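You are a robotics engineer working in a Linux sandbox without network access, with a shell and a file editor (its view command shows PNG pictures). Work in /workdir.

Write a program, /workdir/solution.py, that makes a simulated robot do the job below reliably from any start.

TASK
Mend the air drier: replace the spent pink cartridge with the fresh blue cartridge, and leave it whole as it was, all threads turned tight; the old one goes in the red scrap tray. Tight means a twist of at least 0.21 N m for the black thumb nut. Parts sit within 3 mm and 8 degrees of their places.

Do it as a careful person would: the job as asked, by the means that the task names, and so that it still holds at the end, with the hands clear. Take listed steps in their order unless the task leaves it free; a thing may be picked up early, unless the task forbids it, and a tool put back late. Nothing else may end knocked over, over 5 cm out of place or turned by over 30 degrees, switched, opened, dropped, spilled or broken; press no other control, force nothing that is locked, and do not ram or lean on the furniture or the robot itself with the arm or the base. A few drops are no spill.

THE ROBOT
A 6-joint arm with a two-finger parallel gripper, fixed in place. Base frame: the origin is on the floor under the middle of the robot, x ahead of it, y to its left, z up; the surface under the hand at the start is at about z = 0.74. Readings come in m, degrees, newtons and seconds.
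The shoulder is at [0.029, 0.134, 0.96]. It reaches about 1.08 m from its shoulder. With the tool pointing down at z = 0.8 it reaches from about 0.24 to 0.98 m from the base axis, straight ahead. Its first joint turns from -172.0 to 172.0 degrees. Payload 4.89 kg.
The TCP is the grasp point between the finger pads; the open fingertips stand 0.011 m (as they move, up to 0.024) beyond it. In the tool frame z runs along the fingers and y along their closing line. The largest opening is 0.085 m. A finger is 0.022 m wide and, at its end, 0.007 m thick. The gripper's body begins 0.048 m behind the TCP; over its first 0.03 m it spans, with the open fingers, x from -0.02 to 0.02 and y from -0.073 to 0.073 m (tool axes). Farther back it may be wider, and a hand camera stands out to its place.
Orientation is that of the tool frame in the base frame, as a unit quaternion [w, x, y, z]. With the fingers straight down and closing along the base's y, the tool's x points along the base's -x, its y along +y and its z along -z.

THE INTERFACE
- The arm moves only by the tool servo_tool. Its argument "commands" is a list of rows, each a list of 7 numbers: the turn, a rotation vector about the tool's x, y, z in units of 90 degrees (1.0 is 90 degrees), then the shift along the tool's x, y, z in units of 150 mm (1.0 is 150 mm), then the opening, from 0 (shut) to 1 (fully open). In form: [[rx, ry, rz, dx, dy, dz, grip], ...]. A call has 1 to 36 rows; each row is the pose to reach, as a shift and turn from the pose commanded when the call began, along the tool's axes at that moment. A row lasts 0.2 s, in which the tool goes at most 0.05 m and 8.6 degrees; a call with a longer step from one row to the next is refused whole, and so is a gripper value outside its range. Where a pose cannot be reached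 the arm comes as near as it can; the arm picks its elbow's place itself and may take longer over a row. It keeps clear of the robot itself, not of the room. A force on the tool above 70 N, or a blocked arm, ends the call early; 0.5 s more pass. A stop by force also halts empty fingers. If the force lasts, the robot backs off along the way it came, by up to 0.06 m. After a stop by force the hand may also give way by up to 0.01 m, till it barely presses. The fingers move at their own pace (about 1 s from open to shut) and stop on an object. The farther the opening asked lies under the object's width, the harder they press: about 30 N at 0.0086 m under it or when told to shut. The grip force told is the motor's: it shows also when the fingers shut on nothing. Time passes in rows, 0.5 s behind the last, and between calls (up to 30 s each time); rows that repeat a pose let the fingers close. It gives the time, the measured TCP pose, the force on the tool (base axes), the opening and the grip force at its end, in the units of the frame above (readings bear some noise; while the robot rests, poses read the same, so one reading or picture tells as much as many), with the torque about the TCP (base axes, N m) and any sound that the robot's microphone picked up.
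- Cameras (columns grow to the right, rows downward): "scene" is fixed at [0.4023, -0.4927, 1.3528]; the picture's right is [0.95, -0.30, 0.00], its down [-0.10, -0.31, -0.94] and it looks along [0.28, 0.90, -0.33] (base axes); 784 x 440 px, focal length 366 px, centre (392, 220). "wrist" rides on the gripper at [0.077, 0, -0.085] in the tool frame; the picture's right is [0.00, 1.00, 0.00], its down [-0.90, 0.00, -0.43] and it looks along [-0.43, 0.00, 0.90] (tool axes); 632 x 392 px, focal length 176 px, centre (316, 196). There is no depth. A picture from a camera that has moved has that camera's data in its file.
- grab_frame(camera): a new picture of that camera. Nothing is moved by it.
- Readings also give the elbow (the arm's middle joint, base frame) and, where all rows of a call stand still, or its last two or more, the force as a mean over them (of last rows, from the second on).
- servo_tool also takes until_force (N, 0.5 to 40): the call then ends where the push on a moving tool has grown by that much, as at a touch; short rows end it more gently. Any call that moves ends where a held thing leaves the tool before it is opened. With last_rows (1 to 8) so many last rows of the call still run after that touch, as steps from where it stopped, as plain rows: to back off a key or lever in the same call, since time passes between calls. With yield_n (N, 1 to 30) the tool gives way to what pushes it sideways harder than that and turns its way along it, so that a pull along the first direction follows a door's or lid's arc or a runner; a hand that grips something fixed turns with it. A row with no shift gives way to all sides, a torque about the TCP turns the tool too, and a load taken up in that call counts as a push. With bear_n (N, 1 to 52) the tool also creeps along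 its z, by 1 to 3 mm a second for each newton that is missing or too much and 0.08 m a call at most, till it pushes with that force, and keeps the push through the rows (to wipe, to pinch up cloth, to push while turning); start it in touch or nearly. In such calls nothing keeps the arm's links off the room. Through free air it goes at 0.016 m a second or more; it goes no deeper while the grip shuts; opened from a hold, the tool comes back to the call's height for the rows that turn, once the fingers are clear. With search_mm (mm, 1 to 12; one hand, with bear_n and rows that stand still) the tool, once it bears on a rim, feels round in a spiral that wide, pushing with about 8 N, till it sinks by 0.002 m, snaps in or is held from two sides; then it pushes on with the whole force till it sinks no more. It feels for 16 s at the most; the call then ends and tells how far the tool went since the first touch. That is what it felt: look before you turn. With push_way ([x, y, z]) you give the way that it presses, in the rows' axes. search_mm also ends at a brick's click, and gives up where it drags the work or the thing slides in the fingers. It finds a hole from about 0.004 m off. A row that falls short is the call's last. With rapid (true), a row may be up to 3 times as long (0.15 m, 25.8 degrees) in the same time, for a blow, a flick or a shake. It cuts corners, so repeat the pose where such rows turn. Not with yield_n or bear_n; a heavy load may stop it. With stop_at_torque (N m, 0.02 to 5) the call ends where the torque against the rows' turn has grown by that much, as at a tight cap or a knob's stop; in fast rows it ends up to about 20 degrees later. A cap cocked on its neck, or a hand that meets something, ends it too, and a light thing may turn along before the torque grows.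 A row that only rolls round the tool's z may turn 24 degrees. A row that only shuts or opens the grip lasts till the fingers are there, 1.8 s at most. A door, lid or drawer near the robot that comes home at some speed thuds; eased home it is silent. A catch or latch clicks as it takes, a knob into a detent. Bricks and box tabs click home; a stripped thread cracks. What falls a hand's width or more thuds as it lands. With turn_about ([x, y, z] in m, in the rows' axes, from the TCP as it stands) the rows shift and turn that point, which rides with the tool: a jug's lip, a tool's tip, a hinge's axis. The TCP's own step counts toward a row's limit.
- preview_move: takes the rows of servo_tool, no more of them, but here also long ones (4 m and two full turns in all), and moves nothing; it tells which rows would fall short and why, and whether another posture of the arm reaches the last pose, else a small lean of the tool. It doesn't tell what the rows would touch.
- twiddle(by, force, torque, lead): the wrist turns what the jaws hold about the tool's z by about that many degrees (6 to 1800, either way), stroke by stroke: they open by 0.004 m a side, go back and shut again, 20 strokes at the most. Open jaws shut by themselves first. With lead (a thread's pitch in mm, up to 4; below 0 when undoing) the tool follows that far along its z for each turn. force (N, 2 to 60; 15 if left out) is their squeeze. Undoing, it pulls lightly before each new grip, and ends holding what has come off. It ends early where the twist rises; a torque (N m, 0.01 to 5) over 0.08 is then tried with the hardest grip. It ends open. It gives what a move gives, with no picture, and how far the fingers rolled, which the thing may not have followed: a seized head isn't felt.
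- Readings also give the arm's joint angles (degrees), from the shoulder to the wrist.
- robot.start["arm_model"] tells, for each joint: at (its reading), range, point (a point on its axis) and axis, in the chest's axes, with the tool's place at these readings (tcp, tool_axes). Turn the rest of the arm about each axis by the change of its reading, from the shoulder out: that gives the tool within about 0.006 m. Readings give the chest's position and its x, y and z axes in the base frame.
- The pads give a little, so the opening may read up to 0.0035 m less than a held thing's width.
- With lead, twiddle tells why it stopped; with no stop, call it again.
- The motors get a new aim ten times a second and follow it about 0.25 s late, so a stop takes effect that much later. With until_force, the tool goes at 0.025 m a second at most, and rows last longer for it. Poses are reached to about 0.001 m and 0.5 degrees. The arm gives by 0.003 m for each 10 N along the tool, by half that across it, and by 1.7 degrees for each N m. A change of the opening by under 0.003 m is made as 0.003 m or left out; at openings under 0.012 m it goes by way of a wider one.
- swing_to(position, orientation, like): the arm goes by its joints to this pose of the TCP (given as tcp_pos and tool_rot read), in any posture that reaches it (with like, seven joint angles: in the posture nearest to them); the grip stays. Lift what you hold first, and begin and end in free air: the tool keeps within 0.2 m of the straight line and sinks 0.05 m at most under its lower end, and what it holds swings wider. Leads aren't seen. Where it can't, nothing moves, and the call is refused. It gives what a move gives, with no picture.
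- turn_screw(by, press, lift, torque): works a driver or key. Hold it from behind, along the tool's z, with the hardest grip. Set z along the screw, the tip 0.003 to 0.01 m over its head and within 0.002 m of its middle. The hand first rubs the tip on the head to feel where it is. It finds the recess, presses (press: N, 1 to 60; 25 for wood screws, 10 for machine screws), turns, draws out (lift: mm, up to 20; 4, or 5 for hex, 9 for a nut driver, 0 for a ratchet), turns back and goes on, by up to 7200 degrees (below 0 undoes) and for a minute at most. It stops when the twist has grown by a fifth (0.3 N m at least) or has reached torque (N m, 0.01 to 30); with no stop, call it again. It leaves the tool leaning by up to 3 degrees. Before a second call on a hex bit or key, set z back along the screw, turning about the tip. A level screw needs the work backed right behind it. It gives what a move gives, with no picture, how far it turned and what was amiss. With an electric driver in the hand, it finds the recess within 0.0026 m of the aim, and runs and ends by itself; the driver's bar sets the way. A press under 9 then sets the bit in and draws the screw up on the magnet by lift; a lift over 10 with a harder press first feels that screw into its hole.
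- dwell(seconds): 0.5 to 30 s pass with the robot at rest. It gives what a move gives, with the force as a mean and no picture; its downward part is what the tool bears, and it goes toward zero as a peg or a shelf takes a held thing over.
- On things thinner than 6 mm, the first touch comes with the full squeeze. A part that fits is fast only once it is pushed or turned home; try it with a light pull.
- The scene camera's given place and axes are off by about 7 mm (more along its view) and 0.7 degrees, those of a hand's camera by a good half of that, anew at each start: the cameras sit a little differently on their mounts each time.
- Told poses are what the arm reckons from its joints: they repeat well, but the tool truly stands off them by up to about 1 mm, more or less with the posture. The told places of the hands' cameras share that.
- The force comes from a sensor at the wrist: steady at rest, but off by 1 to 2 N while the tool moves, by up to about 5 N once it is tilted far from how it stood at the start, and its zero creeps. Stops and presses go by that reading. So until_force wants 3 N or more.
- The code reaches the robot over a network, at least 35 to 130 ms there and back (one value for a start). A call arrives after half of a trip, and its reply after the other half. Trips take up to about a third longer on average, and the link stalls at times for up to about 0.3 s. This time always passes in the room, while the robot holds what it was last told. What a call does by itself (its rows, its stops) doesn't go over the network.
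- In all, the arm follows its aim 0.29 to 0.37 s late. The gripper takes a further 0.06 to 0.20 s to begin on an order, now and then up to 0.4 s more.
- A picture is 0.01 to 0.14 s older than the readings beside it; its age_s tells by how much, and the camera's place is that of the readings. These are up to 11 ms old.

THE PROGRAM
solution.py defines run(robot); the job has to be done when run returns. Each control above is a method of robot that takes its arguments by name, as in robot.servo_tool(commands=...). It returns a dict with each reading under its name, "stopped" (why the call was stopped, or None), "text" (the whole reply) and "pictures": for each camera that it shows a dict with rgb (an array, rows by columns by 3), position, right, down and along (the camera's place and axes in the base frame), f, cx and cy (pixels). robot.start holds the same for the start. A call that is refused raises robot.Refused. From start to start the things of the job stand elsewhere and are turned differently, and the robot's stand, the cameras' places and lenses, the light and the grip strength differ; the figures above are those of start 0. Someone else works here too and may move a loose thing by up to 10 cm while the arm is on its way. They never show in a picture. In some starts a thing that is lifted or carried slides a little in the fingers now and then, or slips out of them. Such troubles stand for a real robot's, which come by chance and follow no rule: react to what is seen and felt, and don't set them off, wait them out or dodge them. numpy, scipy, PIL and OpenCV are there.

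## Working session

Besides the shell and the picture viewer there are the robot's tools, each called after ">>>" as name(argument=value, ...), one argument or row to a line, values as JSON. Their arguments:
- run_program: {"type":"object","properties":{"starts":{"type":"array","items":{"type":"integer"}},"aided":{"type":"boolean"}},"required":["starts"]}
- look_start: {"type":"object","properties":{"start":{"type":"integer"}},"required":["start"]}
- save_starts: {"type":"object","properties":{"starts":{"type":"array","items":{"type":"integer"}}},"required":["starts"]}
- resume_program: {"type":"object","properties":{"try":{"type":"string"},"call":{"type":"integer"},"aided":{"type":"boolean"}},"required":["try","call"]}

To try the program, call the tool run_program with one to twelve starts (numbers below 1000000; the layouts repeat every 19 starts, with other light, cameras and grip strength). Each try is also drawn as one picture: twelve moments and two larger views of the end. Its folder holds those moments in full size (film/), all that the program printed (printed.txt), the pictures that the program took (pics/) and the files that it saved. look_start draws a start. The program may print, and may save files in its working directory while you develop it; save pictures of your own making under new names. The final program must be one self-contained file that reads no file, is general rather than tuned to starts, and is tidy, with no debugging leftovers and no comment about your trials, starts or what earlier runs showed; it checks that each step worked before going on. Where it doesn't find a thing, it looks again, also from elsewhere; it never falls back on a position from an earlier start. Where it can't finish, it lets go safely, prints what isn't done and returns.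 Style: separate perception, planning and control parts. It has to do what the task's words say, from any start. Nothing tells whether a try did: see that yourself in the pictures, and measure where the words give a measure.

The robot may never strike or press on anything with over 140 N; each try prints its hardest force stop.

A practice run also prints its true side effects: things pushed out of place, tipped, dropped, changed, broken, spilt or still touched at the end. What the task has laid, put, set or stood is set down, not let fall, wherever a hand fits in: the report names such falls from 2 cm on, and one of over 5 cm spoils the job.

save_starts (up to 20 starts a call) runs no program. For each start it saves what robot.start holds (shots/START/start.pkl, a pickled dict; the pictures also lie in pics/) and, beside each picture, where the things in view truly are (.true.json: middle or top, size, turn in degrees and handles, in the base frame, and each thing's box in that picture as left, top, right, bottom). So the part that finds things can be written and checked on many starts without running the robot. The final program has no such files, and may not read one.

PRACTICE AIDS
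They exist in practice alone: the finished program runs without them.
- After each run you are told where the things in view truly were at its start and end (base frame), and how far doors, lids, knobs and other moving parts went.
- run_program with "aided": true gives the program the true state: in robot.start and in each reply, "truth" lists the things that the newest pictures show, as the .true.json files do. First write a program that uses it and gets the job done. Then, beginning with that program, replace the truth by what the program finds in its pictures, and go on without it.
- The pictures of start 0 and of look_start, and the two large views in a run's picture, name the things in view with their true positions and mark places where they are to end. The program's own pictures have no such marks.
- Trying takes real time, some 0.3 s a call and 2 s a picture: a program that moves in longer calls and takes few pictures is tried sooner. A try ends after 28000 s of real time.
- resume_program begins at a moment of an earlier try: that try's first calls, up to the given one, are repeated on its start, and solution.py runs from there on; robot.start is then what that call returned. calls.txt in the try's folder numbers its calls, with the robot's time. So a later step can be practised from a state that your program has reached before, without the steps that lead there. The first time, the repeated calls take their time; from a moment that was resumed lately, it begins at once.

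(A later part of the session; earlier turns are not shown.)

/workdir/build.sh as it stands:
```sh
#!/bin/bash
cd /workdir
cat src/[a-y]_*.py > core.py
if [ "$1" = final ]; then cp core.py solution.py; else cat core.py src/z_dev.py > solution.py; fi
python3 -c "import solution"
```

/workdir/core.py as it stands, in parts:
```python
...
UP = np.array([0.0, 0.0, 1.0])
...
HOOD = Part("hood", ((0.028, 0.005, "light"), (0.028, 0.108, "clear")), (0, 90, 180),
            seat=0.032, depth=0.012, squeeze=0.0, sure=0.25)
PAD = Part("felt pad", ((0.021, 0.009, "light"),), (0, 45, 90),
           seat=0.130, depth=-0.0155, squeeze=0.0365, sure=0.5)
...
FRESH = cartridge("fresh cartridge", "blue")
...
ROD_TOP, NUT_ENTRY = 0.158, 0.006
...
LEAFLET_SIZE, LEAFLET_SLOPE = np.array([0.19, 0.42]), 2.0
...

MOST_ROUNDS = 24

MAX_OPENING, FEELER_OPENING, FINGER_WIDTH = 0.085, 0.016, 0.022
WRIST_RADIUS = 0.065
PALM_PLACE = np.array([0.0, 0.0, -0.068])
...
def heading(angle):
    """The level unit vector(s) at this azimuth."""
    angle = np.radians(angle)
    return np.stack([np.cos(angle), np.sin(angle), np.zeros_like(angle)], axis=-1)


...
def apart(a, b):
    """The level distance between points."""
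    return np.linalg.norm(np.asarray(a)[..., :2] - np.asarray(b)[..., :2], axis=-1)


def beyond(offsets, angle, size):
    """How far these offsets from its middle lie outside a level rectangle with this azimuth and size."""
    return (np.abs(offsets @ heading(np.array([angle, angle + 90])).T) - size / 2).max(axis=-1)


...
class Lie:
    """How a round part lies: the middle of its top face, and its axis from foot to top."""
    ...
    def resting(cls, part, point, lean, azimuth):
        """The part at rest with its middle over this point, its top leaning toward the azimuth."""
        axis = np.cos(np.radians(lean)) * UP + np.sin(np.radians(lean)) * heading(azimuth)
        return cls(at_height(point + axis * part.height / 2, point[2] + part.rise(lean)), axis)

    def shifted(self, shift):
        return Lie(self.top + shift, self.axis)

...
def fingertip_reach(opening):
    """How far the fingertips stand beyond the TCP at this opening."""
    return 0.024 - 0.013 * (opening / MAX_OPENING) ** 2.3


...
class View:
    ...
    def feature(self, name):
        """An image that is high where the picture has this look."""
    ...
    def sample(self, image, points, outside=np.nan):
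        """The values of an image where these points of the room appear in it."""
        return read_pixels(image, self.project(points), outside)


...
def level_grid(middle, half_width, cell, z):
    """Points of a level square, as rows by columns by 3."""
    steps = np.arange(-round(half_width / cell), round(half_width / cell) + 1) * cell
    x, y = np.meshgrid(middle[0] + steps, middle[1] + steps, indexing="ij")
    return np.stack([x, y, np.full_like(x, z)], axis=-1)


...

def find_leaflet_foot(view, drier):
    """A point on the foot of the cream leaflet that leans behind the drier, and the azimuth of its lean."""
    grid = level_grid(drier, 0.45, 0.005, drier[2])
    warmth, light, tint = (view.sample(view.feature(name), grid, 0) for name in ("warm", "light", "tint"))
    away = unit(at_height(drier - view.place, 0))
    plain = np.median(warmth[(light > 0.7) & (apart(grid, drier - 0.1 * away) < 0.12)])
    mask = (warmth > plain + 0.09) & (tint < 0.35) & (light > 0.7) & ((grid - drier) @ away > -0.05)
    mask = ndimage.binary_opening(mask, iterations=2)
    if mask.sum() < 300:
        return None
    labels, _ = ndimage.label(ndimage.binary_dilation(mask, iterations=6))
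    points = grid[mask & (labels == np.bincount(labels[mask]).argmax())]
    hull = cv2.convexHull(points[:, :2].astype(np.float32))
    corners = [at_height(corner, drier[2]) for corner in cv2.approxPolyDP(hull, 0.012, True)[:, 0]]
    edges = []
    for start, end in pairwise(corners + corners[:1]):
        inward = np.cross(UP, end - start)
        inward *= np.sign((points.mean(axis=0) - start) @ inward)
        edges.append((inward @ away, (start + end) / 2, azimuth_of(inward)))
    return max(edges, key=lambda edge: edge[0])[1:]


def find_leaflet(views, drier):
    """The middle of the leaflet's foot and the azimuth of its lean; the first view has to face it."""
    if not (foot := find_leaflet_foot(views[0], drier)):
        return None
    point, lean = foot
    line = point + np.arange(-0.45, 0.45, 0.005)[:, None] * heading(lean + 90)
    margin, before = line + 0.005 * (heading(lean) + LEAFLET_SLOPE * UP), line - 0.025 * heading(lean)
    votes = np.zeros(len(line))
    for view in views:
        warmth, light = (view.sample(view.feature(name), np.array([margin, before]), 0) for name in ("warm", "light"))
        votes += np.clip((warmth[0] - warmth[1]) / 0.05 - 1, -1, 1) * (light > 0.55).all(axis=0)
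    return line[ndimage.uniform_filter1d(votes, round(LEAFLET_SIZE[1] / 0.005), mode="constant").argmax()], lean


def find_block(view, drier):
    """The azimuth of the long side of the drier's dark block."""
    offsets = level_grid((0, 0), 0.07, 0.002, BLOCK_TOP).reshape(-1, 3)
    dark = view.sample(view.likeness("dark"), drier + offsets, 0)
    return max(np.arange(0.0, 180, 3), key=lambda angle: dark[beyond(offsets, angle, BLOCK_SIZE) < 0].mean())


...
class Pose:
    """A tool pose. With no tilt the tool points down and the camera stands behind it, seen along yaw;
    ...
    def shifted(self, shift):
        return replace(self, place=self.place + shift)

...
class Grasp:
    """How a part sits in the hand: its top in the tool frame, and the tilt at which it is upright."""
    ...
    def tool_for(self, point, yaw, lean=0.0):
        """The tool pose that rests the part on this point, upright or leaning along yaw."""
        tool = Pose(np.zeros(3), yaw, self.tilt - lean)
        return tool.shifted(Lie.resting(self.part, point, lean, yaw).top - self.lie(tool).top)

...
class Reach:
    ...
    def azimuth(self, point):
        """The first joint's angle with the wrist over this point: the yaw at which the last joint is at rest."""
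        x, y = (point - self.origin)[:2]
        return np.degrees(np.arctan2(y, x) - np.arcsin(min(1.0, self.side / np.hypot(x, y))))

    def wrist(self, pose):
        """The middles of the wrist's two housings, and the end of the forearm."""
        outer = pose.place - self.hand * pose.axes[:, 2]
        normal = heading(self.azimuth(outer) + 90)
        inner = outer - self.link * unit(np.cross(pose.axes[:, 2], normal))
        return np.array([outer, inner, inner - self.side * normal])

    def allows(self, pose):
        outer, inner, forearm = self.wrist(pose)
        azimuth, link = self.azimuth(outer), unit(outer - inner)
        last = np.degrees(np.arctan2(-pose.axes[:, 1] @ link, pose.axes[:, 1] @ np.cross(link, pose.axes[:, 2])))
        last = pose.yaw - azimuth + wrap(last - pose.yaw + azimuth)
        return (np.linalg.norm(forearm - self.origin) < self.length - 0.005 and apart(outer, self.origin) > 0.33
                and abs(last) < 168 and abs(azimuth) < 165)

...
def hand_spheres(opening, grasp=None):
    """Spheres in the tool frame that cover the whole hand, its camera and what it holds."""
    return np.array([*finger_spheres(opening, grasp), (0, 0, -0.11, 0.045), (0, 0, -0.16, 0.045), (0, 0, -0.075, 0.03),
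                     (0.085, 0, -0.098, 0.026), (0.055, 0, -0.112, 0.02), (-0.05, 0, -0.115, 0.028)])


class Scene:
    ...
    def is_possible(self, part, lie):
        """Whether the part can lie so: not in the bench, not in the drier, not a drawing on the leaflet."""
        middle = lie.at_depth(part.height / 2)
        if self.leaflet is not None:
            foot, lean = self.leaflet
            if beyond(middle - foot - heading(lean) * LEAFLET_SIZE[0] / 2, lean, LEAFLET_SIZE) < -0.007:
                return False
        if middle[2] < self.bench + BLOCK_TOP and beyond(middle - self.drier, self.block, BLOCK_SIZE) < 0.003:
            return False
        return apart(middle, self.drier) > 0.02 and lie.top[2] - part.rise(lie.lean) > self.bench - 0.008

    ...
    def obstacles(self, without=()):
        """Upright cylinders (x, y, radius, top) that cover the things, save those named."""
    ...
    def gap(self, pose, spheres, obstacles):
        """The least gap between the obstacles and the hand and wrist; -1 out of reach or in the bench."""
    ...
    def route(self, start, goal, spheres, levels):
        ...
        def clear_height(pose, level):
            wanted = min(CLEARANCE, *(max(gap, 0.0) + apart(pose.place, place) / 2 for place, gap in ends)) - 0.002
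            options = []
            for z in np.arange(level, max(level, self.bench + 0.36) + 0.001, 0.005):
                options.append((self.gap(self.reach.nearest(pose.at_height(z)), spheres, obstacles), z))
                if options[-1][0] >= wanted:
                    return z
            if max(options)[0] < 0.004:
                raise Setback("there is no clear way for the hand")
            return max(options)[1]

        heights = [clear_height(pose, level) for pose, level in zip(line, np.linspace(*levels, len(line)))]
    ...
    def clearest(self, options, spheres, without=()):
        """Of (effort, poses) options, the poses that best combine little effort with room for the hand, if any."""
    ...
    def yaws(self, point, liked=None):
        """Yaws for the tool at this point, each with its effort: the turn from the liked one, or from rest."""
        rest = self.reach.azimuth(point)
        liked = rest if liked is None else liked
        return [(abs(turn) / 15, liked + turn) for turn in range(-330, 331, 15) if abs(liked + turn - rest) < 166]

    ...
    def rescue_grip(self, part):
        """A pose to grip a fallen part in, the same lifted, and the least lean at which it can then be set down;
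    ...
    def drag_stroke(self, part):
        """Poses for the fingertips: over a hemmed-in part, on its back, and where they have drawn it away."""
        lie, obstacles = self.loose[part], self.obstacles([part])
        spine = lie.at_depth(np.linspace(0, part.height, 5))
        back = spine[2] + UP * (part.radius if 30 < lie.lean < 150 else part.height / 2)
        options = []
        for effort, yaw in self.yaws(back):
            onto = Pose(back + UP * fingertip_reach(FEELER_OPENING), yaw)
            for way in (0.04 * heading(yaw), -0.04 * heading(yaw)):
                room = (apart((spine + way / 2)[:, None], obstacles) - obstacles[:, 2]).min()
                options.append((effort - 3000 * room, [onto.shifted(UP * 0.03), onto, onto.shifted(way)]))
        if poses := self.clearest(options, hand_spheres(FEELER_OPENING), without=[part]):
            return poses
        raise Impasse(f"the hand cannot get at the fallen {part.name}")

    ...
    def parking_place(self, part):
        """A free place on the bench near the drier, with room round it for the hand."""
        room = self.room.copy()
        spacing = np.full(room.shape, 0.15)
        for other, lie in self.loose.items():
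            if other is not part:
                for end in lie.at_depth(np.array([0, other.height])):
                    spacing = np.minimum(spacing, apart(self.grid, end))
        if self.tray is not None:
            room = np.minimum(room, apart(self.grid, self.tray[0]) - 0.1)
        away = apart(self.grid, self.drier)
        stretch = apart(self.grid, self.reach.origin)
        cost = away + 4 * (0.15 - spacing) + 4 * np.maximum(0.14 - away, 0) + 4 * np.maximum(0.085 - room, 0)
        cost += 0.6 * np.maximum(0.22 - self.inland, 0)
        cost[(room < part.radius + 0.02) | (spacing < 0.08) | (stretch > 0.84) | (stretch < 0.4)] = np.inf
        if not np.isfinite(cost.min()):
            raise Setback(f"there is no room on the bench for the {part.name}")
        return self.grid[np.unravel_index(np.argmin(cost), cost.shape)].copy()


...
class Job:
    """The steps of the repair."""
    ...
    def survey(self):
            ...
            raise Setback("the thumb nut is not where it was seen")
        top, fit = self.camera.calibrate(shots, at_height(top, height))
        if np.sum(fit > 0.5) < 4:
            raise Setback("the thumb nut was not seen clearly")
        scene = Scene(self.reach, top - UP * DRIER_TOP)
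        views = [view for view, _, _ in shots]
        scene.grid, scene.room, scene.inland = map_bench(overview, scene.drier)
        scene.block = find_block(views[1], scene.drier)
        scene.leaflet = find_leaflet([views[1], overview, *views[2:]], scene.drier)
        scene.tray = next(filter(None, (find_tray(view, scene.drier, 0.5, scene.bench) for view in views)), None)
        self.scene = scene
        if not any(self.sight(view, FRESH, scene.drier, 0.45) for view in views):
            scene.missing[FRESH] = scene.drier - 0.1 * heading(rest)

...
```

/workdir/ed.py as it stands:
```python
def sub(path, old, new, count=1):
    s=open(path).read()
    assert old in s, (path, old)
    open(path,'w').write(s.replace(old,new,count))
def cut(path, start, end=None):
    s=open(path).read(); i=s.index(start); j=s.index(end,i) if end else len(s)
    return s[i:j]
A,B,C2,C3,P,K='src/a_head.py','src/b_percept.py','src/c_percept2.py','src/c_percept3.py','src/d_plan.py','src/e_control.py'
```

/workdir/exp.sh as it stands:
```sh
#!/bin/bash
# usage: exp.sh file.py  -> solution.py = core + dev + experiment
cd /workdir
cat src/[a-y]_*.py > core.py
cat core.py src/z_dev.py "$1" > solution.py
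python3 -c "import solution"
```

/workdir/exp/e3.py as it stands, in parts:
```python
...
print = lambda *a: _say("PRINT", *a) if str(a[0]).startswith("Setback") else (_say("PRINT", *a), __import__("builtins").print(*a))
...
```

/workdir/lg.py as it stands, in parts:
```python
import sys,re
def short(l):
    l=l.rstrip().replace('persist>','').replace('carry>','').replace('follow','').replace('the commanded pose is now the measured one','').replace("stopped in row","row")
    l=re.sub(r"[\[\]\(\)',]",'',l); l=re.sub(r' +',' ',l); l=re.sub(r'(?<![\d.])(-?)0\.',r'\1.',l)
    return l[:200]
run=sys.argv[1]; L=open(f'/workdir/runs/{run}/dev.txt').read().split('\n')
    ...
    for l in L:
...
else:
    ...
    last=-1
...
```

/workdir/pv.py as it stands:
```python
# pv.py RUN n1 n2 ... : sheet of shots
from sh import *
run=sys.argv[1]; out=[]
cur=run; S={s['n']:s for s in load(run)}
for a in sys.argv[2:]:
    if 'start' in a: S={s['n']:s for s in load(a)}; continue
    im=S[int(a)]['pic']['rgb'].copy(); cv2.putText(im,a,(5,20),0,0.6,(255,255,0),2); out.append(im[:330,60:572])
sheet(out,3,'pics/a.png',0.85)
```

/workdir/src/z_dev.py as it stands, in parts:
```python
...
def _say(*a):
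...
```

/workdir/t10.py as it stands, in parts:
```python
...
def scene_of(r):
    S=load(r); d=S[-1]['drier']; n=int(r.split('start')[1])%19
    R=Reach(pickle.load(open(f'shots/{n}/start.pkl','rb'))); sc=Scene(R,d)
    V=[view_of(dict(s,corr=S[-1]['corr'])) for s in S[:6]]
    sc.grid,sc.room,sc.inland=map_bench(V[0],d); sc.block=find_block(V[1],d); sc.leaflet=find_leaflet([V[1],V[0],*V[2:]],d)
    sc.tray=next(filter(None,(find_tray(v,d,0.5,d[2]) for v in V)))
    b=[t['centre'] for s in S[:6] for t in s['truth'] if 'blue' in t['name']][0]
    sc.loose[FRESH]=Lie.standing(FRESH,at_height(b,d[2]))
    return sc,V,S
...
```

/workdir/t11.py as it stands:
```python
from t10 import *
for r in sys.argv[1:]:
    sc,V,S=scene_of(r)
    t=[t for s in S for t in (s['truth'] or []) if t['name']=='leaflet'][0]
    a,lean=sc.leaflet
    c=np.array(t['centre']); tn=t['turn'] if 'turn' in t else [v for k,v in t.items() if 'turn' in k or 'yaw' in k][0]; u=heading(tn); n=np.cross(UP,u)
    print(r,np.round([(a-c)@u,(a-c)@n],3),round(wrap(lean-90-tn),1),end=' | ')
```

```bash
cd /workdir && python3 drops.py '018_*'
```

```text
018_start10
  25 DROP nut r53 h176 nut(r196 z12 t46):e2/46 
  50 DROP hood r1 h193 rod 
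  74 DROP pad r0 h178 rod 
  98 DROP pink r18 h196 rod 
  126 DROP blue r112 h58 blue(r270 z20 t90):e1/90 [Stuck: hand cannot get at fallen fresh c] [Stuck: drier not ready for felt pad.] [Stuck: drier not ready for hood.] [Stuck: drier not ready for thumb nut.]
018_start11
  25 DROP nut r130 h61 nut(r133 z10 t0):e2/8 
  46 DROP hood r1 h136 rod 
  72 DROP pad r135 h19 pad(r118 z4 t0):e2/3 
  93 DROP pink r0 h85 rod [hand has no room to put fresh cartridge ] 
  121 DROP blue r166 h46 blue(r162 z42 t0):e1/4 [Stuck: drier not ready for felt pad.] [Stuck: drier not ready for hood.] [Stuck: drier not ready for thumb nut.]
018_start12
  25 DROP nut r105 h99 nut(r263 z9 t180):e2/178 
  70 DROP hood r0 h89 rod 
  97 DROP pad r128 h32 pad(r114 z3 t0):e2/1 
  118 DROP pink r0 h154 rod 
  146 DROP blue r63 h164 blue(r111 z20 t90):e1/91 blue(r176 z20 t90):e1/90 rod 
  225 DROP pad r1 h180 pad(r229 z3 t0):e1/3 rod 
  269 DROP hood r57 h195 hood(r149 z27 t90):e2/87 rod 
  329 DROP nut r263 h51 nut(r278 z9 t180):e2/177 nut(r171 z15 t90):e2/90 rod
018_start13
  25 DROP nut r171 h21 nut(r165 z12 t46):e1/46 
  48 DROP hood r53 h195 hood(r157 z27 t90):e1/91 
  74 DROP pad r0 h168 rod 
  98 DROP pink r85 h118 pink(r364 z20 t90):e2/90 pink(r143 z41 t180):e1/1 
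  165 DROP blue r1 h195 rod 
  181 DROP pad r87 h125 pad(r92 z3 t0):e1/4 rod 
  233 DROP hood r162 h18 rod 
  253 DROP nut r164 h22 nut(r172 z12 t46):e1/44 rod
018_start14
  25 DROP nut r42 h181 nut(r623 z-730 t180):NONE 
  83 DROP hood r136 h47 hood(r128 z57 t0):e1/1 
  106 DROP pad r139 h20 pad(r126 z4 t0):e2/2 
  127 DROP pink r0 h154 rod 
  157 DROP blue r69 h80 blue(r141 z21 t90):e1/90 blue(r151 z21 t90):e1/89 rod 
  237 DROP pad r85 h116 pad(r91 z4 t0):e1/3 rod 
  277 DROP hood r105 h65 hood(r205 z28 t90):e1/90 rod [Stuck: thumb nut cannot be found.]
018_start15
  25 DROP nut r107 h126 nut(r118 z9 t0):e1/4 
  48 DROP hood r95 h65 hood(r175 z27 t90):e2/91 
  71 DROP pad r88 h132 pad(r123 z3 t180):e1/3 
  93 DROP pink r17 h196 rod 
  139 DROP pad r48 h180 pad(r60 z31 t180):e2/5 rod 
  197 DROP hood r117 h50 hood(r171 z26 t90):e1/91 rod 
  251 DROP nut r24 h181 nut(r134 z9 t180):e2/180 nut(r163 z15 t90):e1/89 rod
018_start16
  25 DROP nut r85 h161 nut(r337 z10 t180):e3/174 
  49 DROP hood r134 h47 hood(r120 z57 t0):e1/2 
  72 DROP pad r85 h126 pad(r120 z4 t180):e1/1 
  94 DROP pink r18 h195 rod 
  124 DROP blue r45 h195 blue(r258 z21 t90):e1/89 blue(r176 z21 t90):e1/88 blue(r180 z21 t90):e1/88 rod [fingers missed felt pad] pad(r191 z4 t180):e2/1 
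  251 DROP pad r0 h180 pad(r124 z4 t180):e2/2 rod 
  297 DROP hood r72 h174 hood(r178 z28 t90):e1/90 hood(r179 z27 t90):e2/89 hood(r172 z57 t0):e1/2 rod 
  385 DROP nut r336 h53 nut(r337 z10 t180):e1/177 nut(r169 z16 t90):e1/91 nut(r140 z10 t180):e1/177 nut(r170 z16 t90):e2/90 rod
018_start17
  25 DROP nut r80 h161 nut(r109 z12 t46):e1/41 
  48 DROP hood r13 h196 rod 
  86 DROP pad r65 h175 pad(r42 z36 t167):e1/16 
  107 DROP pink r1 h183 rod blue(r164 z20 t90):e0/90 
  157 DROP blue r122 h66 blue(r160 z20 t90):e1/90 blue(r241 z41 t0):e1/3 rod 
  224 DROP pad r40 h63 pad(r42 z36 t167):e1/15 pad(r107 z3 t180):e2/2 [fingers missed felt pad] pad(r139 z3 t180):e1/1 rod 
  327 DROP hood r0 h194 hood(r91 z42 t107):e15/92 rod 
  387 DROP nut r147 h21 nut(r148 z9 t0):e0/14 rod
018_start18
  25 DROP nut r132 h55 nut(r245 z10 t180):e1/177 
  46 DROP hood r1 h193 rod hood(r110 z57 t0):e2/2 [fingers missed felt pad] rod 
  93 DROP pad r86 h140 pad(r101 z4 t180):e2/3 
  114 DROP pink r0 h119 rod 
  141 DROP blue r96 h73 blue(r185 z21 t90):e1/90 blue(r257 z42 t0):e1/3 rod 
  207 DROP pad r101 h19 pad(r101 z4 t180):e1/0 rod 
  247 DROP hood r81 h146 hood(r285 z28 t90):e1/90 hood(r183 z57 t0):e2/2 rod 
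  315 DROP nut r185 h34 nut(r213 z10 t180):e1/179 nut(r178 z16 t90):e1/90 rod
```

```bash
cd /workdir && python3 lg.py 018_start11 106 124 | cut -c1-150; echo; python3 lg.py 018_start17 104 136 | grep -v PIC| cut -c1-150
```

```text
106 t=444.7 scrap>travel> .6753 -.4724 .8794 2.2 10.1 -.1 F -.21 .27 -1.52 w .042 32.7
 T pink .675 -.472 .848 0
107 _scrap>look PIC wrist
108 t=446.8 scrap>set_down>travel> .6451 -.4738 .8532 2.2 10. . F -.25 .17 -1.51 w .042 32.5
 T pink .645 -.473 .822 0
109 t=449.6 scrap>set_down>lower>feel> .6454 -.4738 .8174 2.2 10. . F -.3 .0 .1 w .042 32.3 row 11: TOUCH
 T pink .645 -.473 .786 0
110 t=451.0 scrap>set_down>release>grip> .6454 -.4738 .8174 2.2 10. . F -.36 .36 -.13 w .064 .1
111 t=453.2 set_down>release>lift> .6455 -.4736 .8824 2.2 10. . F -.2 .2 -.6 w .0644 .0
112 _scrap>set_down>look PIC wrist
113 fit>fetch>refresh>look PIC wrist
114 t=455.0 fit>fetch>grip> .6455 -.4736 .8823 2.2 10. . F -.3 .2 -.77 w .0699 .1
115 t=460.8 fit>fetch>travel> .8094 -.0652 .8803 -15.1 .5 .1 F -.01 .2 -.22 w .0699 .0
116 fit>fetch>refresh>look PIC wrist
117 t=465.1 fit>fetch>take>feel> .8082 -.0672 .8152 -15.1 -.1 -. F -.6 .3 -.2 w .0699 .0
118 t=466.8 fit>fetch>take>grip> .8082 -.0672 .8153 -15.1 -.1 -. F -.42 .46 .22 w .0412 32.2
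119 t=468.6 fit>fetch>lift> .808 -.0671 .8504 -15.1 -.1 -. F .0 .4 -1.3 w .0412 31.7
 T blue .808 -.067 .817 0
SETBACK the hand has no room to put the fresh cartridge there
PRINT Setback: the hand has no room to put the fresh cartridge there.
120 _park>refresh>look PIC wrist
121 t=471.4 park>set_down>travel>carry .68 -.1879 .8606 -15.1 .1 .2 F .1 .5 -.2 w .0488 .2
 T blue .7 -.161 .782 0 pad .8 -.189 .744 0
DROP fresh cartridge -.152 .066 .046
122 t=473.1 park>set_down>travel> .6801 -.1876 .8603 -15.1 .1 .2 F -.03 .2 .25 w .0091 .1
123 t=474.9 check_hold>release>grip> .6801 -.1877 .8603 -15.1 .1 .2 F -.03 .11 .27 w .0644 .2
124 t=477.1 check_hold>release>lift> .6799 -.1876 .9249 -15.1 .1 .2 F -.4 .1 -.3 w .0644 .0
SETBACK the fresh cartridge has left the fingers
PRINT Setback: the fresh cartridge has left the fingers.

104 t=452.2 scrap>take_off>grip> .7678 .4099 .9433 20.7 -.1 .2 F .77 -.47 -.18 w .0644 .1
105 t=457.2 scrap>take_off>take>feel> .7682 .4102 .8606 20.7 -.1 -.3 F .8 .1 -.1 w .0644 .0
106 t=459.7 scrap>take_off>take>grip> .7682 .4102 .8607 20.7 -.1 -.3 F .73 .28 -.14 w .0422 42.6
107 t=463.3 scrap>take_off>lift>carry .7679 .4101 .9981 20.7 -.1 -.3 F .7 .0 -.3 w .0481 .1
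 T pink .767 .411 .828 0
DROP spent cartridge . -.001 .183
108 t=465.1 scrap>take_off>lift> .7679 .4101 .9981 20.7 -.1 -.3 F .63 .03 -.39 w .01 .1
109 t=467.1 check_hold>release>grip> .7679 .4101 .9981 20.7 -.1 -.3 F .65 .02 -.38 w .0648 .1
110 t=469.4 check_hold>release>lift> .7676 .41 1.0633 20.7 -.1 -.3 F 1.0 .2 -.6 w .0648 .0
SETBACK the spent cartridge has left the fingers
PRINT Setback: the spent cartridge has left the fingers.
111 t=471.0 recover>feel_seat>travel> .7675 .4099 1.0587 20.7 . .2 F .58 .0 .18 w .0648 .0
112 t=473.0 recover>feel_seat>feel_top>grip> .7674 .4099 1.0587 20.7 . .2 F .47 -.12 .28 w .0155 .0
113 t=481.0 recover>feel_seat>feel_top>feel> .7678 .4099 .9516 20.7 . .2 F -.1 .3 -.1 w .0155 .0
114 t=486.0 recover>feel_seat>feel_top>feel> .768 .4101 .8939 20.7 . .2 F .7 .3 .5 w .0155 .1 row 21: TOUCH
115 t=488.8 recover>feel_seat>feel_top>move> .7678 .4102 1.0588 20.7 . .2 F .5 .6 -.7 w .0155 .1
FOUND spent cartridge rod array.768 .41 .828 0
116 t=491.6 scrap>take_off>travel> .7675 .4101 .9435 20.1 -.2 -.3 F .49 .26 -.24 w .0155 .1
117 t=493.4 scrap>take_off>grip> .7675 .4101 .9435 20.1 -.2 -.3 F .12 .06 -.08 w .0648 .0
118 t=498.4 scrap>take_off>take>feel> .7679 .4099 .8599 20.7 -.2 -.3 F .7 .0 .5 w .0648 .1
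119 t=500.1 scrap>take_off>take>grip> .7678 .4099 .8602 20.7 -.1 .1 F .7 -.23 .21 w .0422 42.1
 T pink .767 .41 .828 0
120 t=504.1 scrap>take_off>lift> .7678 .41 1.0083 20.7 -.1 .1 F .4 -.1 -1.1 w .0422 41.3
 T pink .767 .41 .976 0
121 t=509.4 scrap>travel> .8152 .1289 .8795 20.7 -.1 .1 F .55 .29 -.97 w .0422 42.3
 T pink .815 .129 .847 0
123 t=511.6 scrap>set_down>travel> .7879 .1224 .8539 20.7 -.1 .1 F .02 .02 -1.4 w .0422 41.8
 T pink .787 .122 .822 0
124 t=514.5 scrap>set_down>lower>feel> .7884 .1223 .8183 20.7 -.1 .1 F .9 -.5 1.1 w .0422 41.5 row 12: TOUCH
 T pink .788 .122 .786 0
125 t=516.1 scrap>set_down>release>grip> .7883 .1223 .8183 20.7 -.1 .1 F .49 -.49 .43 w .064 .1
126 t=518.5 set_down>release>lift> .7876 .1222 .8831 20.7 -.1 .1 F .5 .1 -.9 w .064 .0
129 t=520.4 fit>fetch>grip> .7876 .1222 .8831 20.7 -.1 .1 F .36 .12 -.75 w .0699 .2
130 t=523.4 fit>fetch>travel> .8004 .2566 .8796 9.5 .2 -.2 F .34 .2 -.38 w .0699 .0
132 t=527.8 fit>fetch>take>feel> .7997 .2558 .8144 8.9 .2 -.2 F 1.5 .4 .6 w .0699 .0
133 t=529.6 fit>fetch>take>grip> .7997 .2557 .8145 8.8 .2 -.1 F 1.25 .2 .46 w .0422 42.8
134 t=531.4 fit>fetch>lift> .7994 .2558 .8498 8.8 .2 -.2 F .8 .0 -2.0 w .0422 42.0
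 T blue .799 .256 .817 0
135 t=533.6 fit>slide_on>travel> .7839 .3324 .9179 8.8 .3 -.3 F .7 -.2 -.3 w .0037 .6 row 8: the held thing left the tool; 
 T blue .789 .248 .761 90
136 t=535.8 check_hold>release>grip> .7834 .3323 .9178 8.8 .3 -.3 F .87 .22 -.07 w .064 .1
```

```bash
cd /workdir && cat > t12.py <<'E'
from t10 import *
for r in sys.argv[1:]:
    sc,V,S=scene_of(r); d=sc.drier; sc.loose={}
    obs=sc.obstacles(['stack']); foot,lean=sc.leaflet
    print(r,'leaflet dist',round((foot-d)@heading(lean),3),'along',round((foot-d)@heading(lean+90),3),end=' ')
    for part in (FRESH,HOOD,PAD):
        g=Grasp(part,np.array([0,0,-part.depth]),0.0)
        best=max((min(sc.gap(g.tool_for(d+UP*z,yaw),hand_spheres(part.opening),obs) for z in (part.seat,ROD_TOP+part.headroom)),yaw) for _,yaw in sc.yaws(d))
        print(part.name[:5],np.round(best[0],3),end=' ')
    P=Pose(d+UP*(0.12),sc.reach.azimuth(d)); W=sc.reach.wrist(P)
    print('wrist',[round(float((np.hypot(np.maximum(apart(w,obs)-obs[:,2],0),np.maximum(w[2]-obs[:,3],0))).min()-WRIST_RADIUS),3) for w in W])
E
./build.sh; python3 t12.py 016_start{0,1,2,3,4,5,6,7,8,9} 018_start{10,11,12,13,14,15,16,17,18}; python3 lg.py 018_start11 86 93 | cut -c1-120
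```

```text
016_start0 leaflet dist 0.121 along 0.056 fresh 0.075 hood 0.092 felt  0.109 wrist [0.195, 0.273, 0.243]
016_start1 leaflet dist 0.119 along 0.125 fresh 0.075 hood 0.092 felt  0.109 wrist [0.193, 0.268, 0.216]
016_start2 leaflet dist 0.158 along -0.088 fresh 0.075 hood 0.092 felt  0.109 wrist [0.228, 0.272, 0.27]
016_start3 leaflet dist 0.165 along 0.056 fresh 0.075 hood 0.092 felt  0.109 wrist [0.234, 0.273, 0.257]
016_start4 leaflet dist 0.183 along 0.072 fresh 0.075 hood 0.092 felt  0.109 wrist [0.25, 0.273, 0.272]
016_start5 leaflet dist 0.094 along 0.082 fresh 0.075 hood 0.092 felt  0.109 wrist [0.171, 0.249, 0.193]
016_start6 leaflet dist 0.169 along 0.082 fresh 0.075 hood 0.092 felt  0.109 wrist [0.238, 0.273, 0.272]
016_start7 leaflet dist 0.16 along 0.142 fresh 0.075 hood 0.092 felt  0.109 wrist [0.23, 0.273, 0.272]
016_start8 leaflet dist 0.149 along 0.019 fresh 0.075 hood 0.092 felt  0.109 wrist [0.22, 0.274, 0.259]
016_start9 leaflet dist 0.174 along -0.076 fresh 0.075 hood 0.092 felt  0.109 wrist [0.241, 0.273, 0.272]
018_start10 leaflet dist 0.163 along 0.149 fresh 0.075 hood 0.092 felt  0.109 wrist [0.232, 0.274, 0.275]
018_start11 leaflet dist -0.04 along -0.212 fresh -0.001 hood 0.006 felt  0.01 wrist [0.064, 0.114, 0.199]
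018_start12 leaflet dist 0.177 along 0.052 fresh 0.075 hood 0.092 felt  0.109 wrist [0.245, 0.273, 0.267]
018_start13 leaflet dist 0.181 along 0.059 fresh 0.075 hood 0.092 felt  0.109 wrist [0.248, 0.273, 0.271]
018_start14 leaflet dist 0.17 along -0.086 fresh 0.075 hood 0.092 felt  0.109 wrist [0.239, 0.273, 0.271]
018_start15 leaflet dist 0.133 along 0.097 fresh 0.075 hood 0.092 felt  0.109 wrist [0.206, 0.273, 0.272]
018_start16 leaflet dist 0.14 along 0.061 fresh 0.075 hood 0.092 felt  0.109 wrist [0.212, 0.273, 0.262]
018_start17 leaflet dist 0.19 along -0.109 fresh 0.075 hood 0.092 felt  0.109 wrist [0.256, 0.273, 0.271]
018_start18 leaflet dist 0.147 along -0.023 fresh 0.075 hood 0.092 felt  0.109 wrist [0.218, 0.273, 0.248]
86 _recover>recover>search_bench>study>look PIC wrist
87 t=392.0 search_bench>study>travel> .7345 -.2171 .9314 74.9 .1 -.2 F -.29 .53 -.19 w .0851 .0
88 _recover>recover>search_bench>study>look PIC wrist
FOUND felt pad array .747 -.174 .746 3
89 t=397.6 scrap>take_off>travel> .8327 -.254 .9437 2.3 9.8 -.2 F -.59 .14 -.22 w .0851 .0
90 t=399.2 scrap>take_off>grip> .8327 -.254 .9437 2.3 9.8 -.2 F -.82 .36 -.34 w .064 .1
91 t=404.1 scrap>take_off>take>feel> .8327 -.2535 .8602 2.3 9.8 -.1 F -.8 .0 -.2 w .064 .0
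92 t=406.4 scrap>take_off>take>grip> .8328 -.2534 .8604 2.3 9.9 .1 F -.52 .24 -.19 w .042 32.2
 T pad .833 -.253 .782 0 pink .833 -.253 .828 0
93 t=408.4 scrap>take_off>lift>carry .8328 -.2533 .8993 2.3 9.9 .1 F -.4 -.3 -.6 w .0481 .1
 T pad .833 -.253 .781 0 pink .833 -.254 .828 0
DROP spent cartridge -. . .085
```

```bash
cd /workdir && python3 - <<'E'
from ed import *
old=cut(C2,"def find_leaflet_foot","def find_block")
new='''def find_leaflet(views, drier):
    """The middle of the foot of the cream leaflet that leans behind the drier, and the azimuth of its lean."""
    grid, cream = level_grid(drier, 0.5, 0.005, drier[2]), []
    for view in views:
        warmth, light, tint = (view.sample(view.feature(name), grid, 0) for name in ("warm", "light", "tint"))
        pale = (light > 0.55) & (tint < 0.35)
        if (near := pale & (apart(grid, drier) < 0.15)).any():
            cream.append(np.clip((warmth - np.percentile(warmth[near], 35)) / 0.05 - 1, -1, 1) * pale)
    offsets, best = level_grid((0, 0), 0.215, 0.005, 0), (0.0, None, 0.0)
    for lean in np.arange(0.0, 360, 2):
        depth = offsets @ heading(lean)
        strips = np.sign(depth) * (beyond(offsets, lean, np.array([0.04, LEAFLET_SIZE[1]])) < 0)
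        score = cv2.filter2D(np.mean(cream, axis=0), -1, strips / np.abs(strips).sum())
        score *= (grid - drier) @ heading(lean) > 0.05
        best = max(best, (score.max(), grid[np.unravel_index(score.argmax(), score.shape)], lean), key=lambda b: b[0])
    print(round(best[0],2),end=' ')
    return best[1:] if best[0] > 0.3 else None


'''
sub(C2,old,new)
sub(K,"find_leaflet([views[1], overview, *views[2:]], scene.drier)","find_leaflet(views, scene.drier)")
E
sed -i 's/find_leaflet(\[V\[1\],V\[0\],\*V\[2:\]\],d)/find_leaflet(V,d)/' t10.py
./build.sh; time python3 t11.py 016_start{0,1,2,3,4,5,6,7,8,9} 018_start{10,11,12,13,14,15,16,17,18} 014_start{31,40} 012_start{19,24,26}
```

```text
0.56 016_start0 [ 0.01  -0.098] -1.0 | 0.56 016_start1 [-0.    -0.099] 1.0 | 0.39 016_start2 [-0.003 -0.103] -1.0 | 0.59 016_start3 [-0.008 -0.1  ] -1.0 | 0.45 016_start4 [ 0.002 -0.1  ] -1.0 | 0.56 016_start5 [-0.    -0.099] -1.0 | 0.54 016_start6 [ 0.011 -0.099] 0.0 | 0.58 016_start7 [ 0.002 -0.097] 0.0 | 0.61 016_start8 [-0.001 -0.098] -1.0 | 0.46 016_start9 [-0.011 -0.102] 0.0 | 0.58 018_start10 [-0.    -0.096] -1.0 | 0.42 018_start11 [-0.003 -0.096] 0.0 | 0.59 018_start12 [-0.007 -0.097] 0.0 | 0.53 018_start13 [ 0.002 -0.097] -1.0 | 0.4 018_start14 [ 0.001 -0.098] -1.0 | 0.68 018_start15 [-0.005 -0.096] -1.0 | 0.49 018_start16 [ 0.009 -0.098] 0.0 | 0.48 018_start17 [ 0.  -0.1] 0.0 | 0.66 018_start18 [-0.014 -0.097] -2.0 | 0.56 014_start31 [-0.006 -0.097] 0.0 | 0.51 014_start40 [ 0.003 -0.099] 1.0 | 0.64 012_start19 [ 0.005 -0.098] -1.0 | 0.63 012_start24 [ 0.    -0.098] -1.0 | 0.62 012_start26 [ 0.002 -0.097] 0.0 | 
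real	1m0.098s
user	0m59.153s
sys	0m0.563s
```

```bash
cd /workdir && python3 - <<'E'
from ed import *
sub(C2,"    print(round(best[0],2),end=' ')\n    return best[1:] if best[0] > 0.3","    return best[1:] if best[0] > 0.2")
sub(P,"lean, LEAFLET_SIZE) < -0.007","lean, LEAFLET_SIZE) < -0.011")
E
./build.sh; python3 lg.py 018_start10 126 145 | grep PIC | tr '\n' ' '; python3 pv.py 018_start10 134 138 140; python3 - <<'E'
import sys; sys.path.insert(0,'/workdir')
from t10 import *
sc,V,S=scene_of('018_start10'); print(sc.reach.origin, sc.reach.length, sc.reach.hand)
for tilt in (0,15,30,45,60):
    print(tilt,max(r for r in np.arange(.5,1.4,.005) if sc.reach.allows(Pose(np.array([r,0,.8]),-7,tilt))))
E
```

```text
132 search_bench>leads>sweep>study>look PIC wrist 134 search_bench>leads>sweep>study>look PIC wrist 136 search_bench>leads>sweep>study>look PIC wrist 138 _recover>recover>search_bench>study>look PIC wrist 140 _recover>recover>search_bench>study>look PIC wrist 142 _recover>recover>search_bench>study>look PIC wrist 143 fit>fetch>refresh>look PIC wrist [0.06   0.     0.9599] 0.8169091462772036 0.24204101
0 0.9750000000000004
15 1.0350000000000006
30 1.0850000000000004
45 1.1200000000000006
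60 1.1300000000000006
```

View /workdir/pics/a.png

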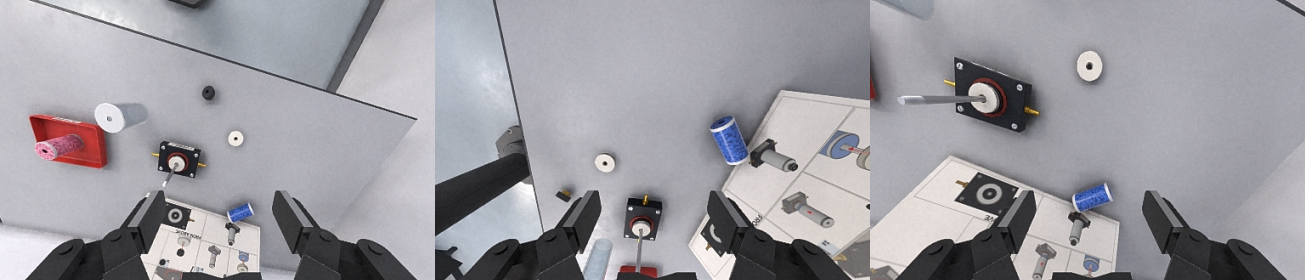

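```bash
cd /workdir && python3 - <<'E'
from ed import *
old=cut(P,"        options = []\n        for effort, yaw in self.yaws(back):","        if poses := self.clearest(options, hand_spheres(FEELER")
new='''        options = []
        for (effort, yaw), tilt, sign in product(self.yaws(back), (0, 20, 40), (-1, 1)):
            way, onto = 0.04 * sign * heading(yaw), Pose(back, yaw, tilt)
            edge = [FINGER_WIDTH / 2 * np.sign(tilt), 0, fingertip_reach(FEELER_OPENING)]
            onto = onto.shifted(-onto.axes @ edge - 0.1 * way)
            room = min(0.04, (apart((spine + way / 2)[:, None], obstacles) - obstacles[:, 2]).min())
            effort += tilt / 5 + 3000 * (max(apart(back + way / 2, self.reach.origin), EASY_REACH) - room)
            options.append((effort, [onto.shifted(UP * 0.03), onto, onto.shifted(way)]))
'''
sub(P,old,new)
sub(P,"(stretch > 0.84)","(stretch > EASY_REACH)")
sub(A,"WRIST_RADIUS = 0.065","WRIST_RADIUS, EASY_REACH = 0.065, 0.84")
sub(A,"MOST_ROUNDS = 24","MOST_ROUNDS = 36")
E
cat > exp/e5.py <<'E'


# ---- experiment: aim beside the rod ----
import random as _random
_travel0 = Job.travel
_seen = {}
def _travel(self, goal):
    if _inspect.stack(0)[1].function == "slide_on":
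        if not _seen: _random.seed(int(self.scene.drier[0] * 1e7))
        name = self.grasp.part.name
        _seen[name] = _seen.get(name, 0) + 1
        if _seen[name] <= 2:
            off = _random.uniform(0.0015, 0.004) * heading(_random.uniform(0, 360))
            _say("OFFSET", name, np.round(off * 1000, 1), round(np.linalg.norm(off) * 1000, 1))
            goal = goal.shifted(off)
    return _travel0(self, goal)
Job.travel = _travel
E
./exp.sh exp/e5.py; python3 - <<'E'
import sys; sys.path.insert(0,'/workdir')
from t10 import *
sc,V,S=scene_of('018_start10'); d=sc.drier
sc.stack={}; sc.loose={FRESH:Lie.resting(FRESH,np.array([1.024,-.329,d[2]]),90,88)}
for az in (0,45,88,135):
    sc.loose={FRESH:Lie.resting(FRESH,np.array([1.02,-.325,d[2]]),90,az)}
    try: print(az,sc.rescue_grip(FRESH) is not None, sc.drag_stroke(FRESH)[1:])
    except Impasse as e: print(az,e)
E
```

```text
0 True [Pose(place=array([ 1.01788066, -0.32313815,  0.80832103]), yaw=np.float64(-41.2994488820793), tilt=40, roll=0.0), Pose(place=array([ 0.98782984, -0.29673837,  0.80832103]), yaw=np.float64(-41.2994488820793), tilt=40, roll=0.0)]
45 False [Pose(place=array([ 1.01788066, -0.32313815,  0.80832103]), yaw=np.float64(-41.2994488820793), tilt=40, roll=0.0), Pose(place=array([ 0.98782984, -0.29673837,  0.80832103]), yaw=np.float64(-41.2994488820793), tilt=40, roll=0.0)]
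88 False [Pose(place=array([ 1.01788066, -0.32313815,  0.80832103]), yaw=np.float64(-41.2994488820793), tilt=40, roll=0.0), Pose(place=array([ 0.98782984, -0.29673837,  0.80832103]), yaw=np.float64(-41.2994488820793), tilt=40, roll=0.0)]
135 True [Pose(place=array([ 1.01788066, -0.32313815,  0.80832103]), yaw=np.float64(-41.2994488820793), tilt=40, roll=0.0), Pose(place=array([ 0.98782984, -0.29673837,  0.80832103]), yaw=np.float64(-41.2994488820793), tilt=40, roll=0.0)]
```

>>> run_program(
  starts=[0,1,6,11],
  aided=true,
)

```text
start 0: the program ran to its end; ended at 717 s after 271 calls; force stops 0; side effects: none; picture: runs/019_start0/film.png
truly, at the start (base frame, m): red bowl seal middle [0.668, 0.41, 0.77], turned -90.0 degrees; fresh blue cartridge middle [0.562, 0.534, 0.782], turned 79.0 degrees; clear drier hood middle [0.668, 0.41, 0.828], turned -90.0 degrees; black thumb nut middle [0.668, 0.41, 0.895], turned -90.0 degrees; spent pink cartridge middle [0.668, 0.41, 0.828], turned -90.0 degrees; drier scrap top [0.688, 0.12, 0.744], turned -87.0 degrees
truly, at the end (base frame, m): red bowl seal middle [0.668, 0.41, 0.77], turned -90.0 degrees; felt pad middle [0.668, 0.41, 0.781], turned -90.0 degrees; fresh blue cartridge middle [0.668, 0.411, 0.828], turned 80.0 degrees; felt pad middle [0.673, 0.403, 0.891], turned -164.0 degrees; clear drier hood middle [0.533, 0.239, 0.797], turned -90.0 degrees; black thumb nut middle [0.513, 0.39, 0.75], turned 60.0 degrees; spent pink cartridge middle [0.688, 0.123, 0.786], turned -90.0 degrees; drier scrap top [0.688, 0.12, 0.744], turned -87.0 degrees; leaflet middle [0.87, 0.489, 0.873], turned -85.0 degrees; red scrap tray middle [0.688, 0.12, 0.755], turned -87.0 degrees
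Setback: the felt pad has left the fingers.
Setback: the fingers missed the felt pad.
Setback: the fingers missed the felt pad.
Setback: the fingers missed the felt pad.
Setback: the fingers missed the felt pad.
Setback: the fingers missed the felt pad.
Setback: the fingers missed the felt pad.
Setback: the fingers missed the felt pad.
Setback: the fingers missed the felt pad.
Setback: the fingers missed the felt pad.
Setback: the fingers missed the felt pad.
Setback: the fingers missed the felt pad.
Setback: the fingers missed the felt pad.
Setback: the fingers missed the felt pad.
Setback: the fingers missed the felt pad.
Setback: the fingers missed the felt pad.
Setback: the fingers missed the felt pad.
Setback: the fingers missed the felt pad.
Stuck: the drier is not ready for the hood.
Stuck: the drier is not ready for the thumb nut.
Not done: fit the felt pad; fit the hood; fit the thumb nut.

start 1: the program ran to its end; ended at 1030 s after 305 calls; force stops 0; side effects: none; picture: runs/019_start1/film.png
truly, at the start (base frame, m): red bowl seal middle [0.798, -0.218, 0.77], turned -135.0 degrees; felt pad middle [0.798, -0.218, 0.781], turned -135.0 degrees; fresh blue cartridge middle [0.698, -0.264, 0.782], turned -25.0 degrees; felt pad middle [0.798, -0.218, 0.874], turned -135.0 degrees; clear drier hood middle [0.798, -0.218, 0.828], turned -135.0 degrees; black thumb nut middle [0.798, -0.218, 0.895], turned -135.0 degrees; spent pink cartridge middle [0.798, -0.218, 0.828], turned -135.0 degrees; drier scrap top [0.607, -0.437, 0.744], turned -132.0 degrees; red scrap tray middle [0.607, -0.437, 0.755], turned -132.0 degrees
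truly, at the end (base frame, m): red bowl seal middle [0.798, -0.218, 0.77], turned -135.0 degrees; felt pad middle [0.797, -0.218, 0.781], turned -135.0 degrees; fresh blue cartridge middle [0.798, -0.218, 0.828], turned -23.0 degrees; felt pad middle [0.797, -0.218, 0.874], turned -50.0 degrees; clear drier hood middle [0.797, -0.217, 0.828], turned -135.0 degrees; black thumb nut middle [0.798, -0.218, 0.895], turned -37.0 degrees; spent pink cartridge middle [0.605, -0.437, 0.786], turned -135.0 degrees; drier scrap top [0.607, -0.437, 0.744], turned -132.0 degrees
Setback: the fingers missed the felt pad.
Setback: the fingers missed the felt pad.
Setback: the fingers missed the felt pad.
Setback: the fingers missed the felt pad.
Setback: the fingers missed the felt pad.
Setback: the fingers missed the felt pad.
Setback: the fingers missed the felt pad.
Setback: the fingers missed the felt pad.
Setback: the fingers missed the felt pad.
Setback: the fingers missed the felt pad.
Setback: the fingers missed the felt pad.
The drier is mended.

start 6: the program ran to its end; ended at 724 s after 160 calls; force stops 0; side effects: none; picture: runs/019_start6/film.png
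truly, at the start (base frame, m): red bowl seal middle [0.727, -0.218, 0.77], turned -135.0 degrees; fresh blue cartridge middle [0.726, -0.096, 0.782], turned 125.0 degrees; clear drier hood middle [0.727, -0.218, 0.828], turned -135.0 degrees; black thumb nut middle [0.727, -0.218, 0.895], turned -135.0 degrees; spent pink cartridge middle [0.727, -0.218, 0.828], turned -135.0 degrees; drier scrap top [0.536, -0.437, 0.744], turned -132.0 degrees; red scrap tray middle [0.536, -0.437, 0.755], turned -132.0 degrees
truly, at the end (base frame, m): red bowl seal middle [0.727, -0.218, 0.77], turned -135.0 degrees; fresh blue cartridge middle [0.726, -0.218, 0.828], turned 125.0 degrees; clear drier hood middle [0.728, -0.217, 0.828], turned -135.0 degrees; black thumb nut middle [0.727, -0.218, 0.895], turned -49.0 degrees; spent pink cartridge middle [0.534, -0.438, 0.786], turned -135.0 degrees; drier scrap top [0.536, -0.437, 0.744], turned -132.0 degrees
Setback: the fingers missed the felt pad.
The drier is mended.

start 11: the program ran to its end; ended at 686 s after 152 calls; force stops 0; side effects: none; picture: runs/019_start11/film.png
truly, at the start (base frame, m): red bowl seal middle [0.833, -0.253, 0.77], turned -135.0 degrees; fresh blue cartridge middle [0.809, -0.067, 0.782], turned 40.0 degrees; clear drier hood middle [0.833, -0.253, 0.828], turned -135.0 degrees; black thumb nut middle [0.833, -0.253, 0.895], turned -135.0 degrees; spent pink cartridge middle [0.833, -0.253, 0.828], turned -135.0 degrees; drier scrap top [0.642, -0.472, 0.744], turned -132.0 degrees
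truly, at the end (base frame, m): red bowl seal middle [0.833, -0.253, 0.77], turned -135.0 degrees; fresh blue cartridge middle [0.833, -0.254, 0.828], turned 40.0 degrees; clear drier hood middle [0.832, -0.252, 0.828], turned -135.0 degrees; black thumb nut middle [0.833, -0.253, 0.895], turned -38.0 degrees; spent pink cartridge middle [0.642, -0.474, 0.786], turned -135.0 degrees; drier scrap top [0.642, -0.472, 0.744], turned -132.0 degrees
The drier is mended.
```

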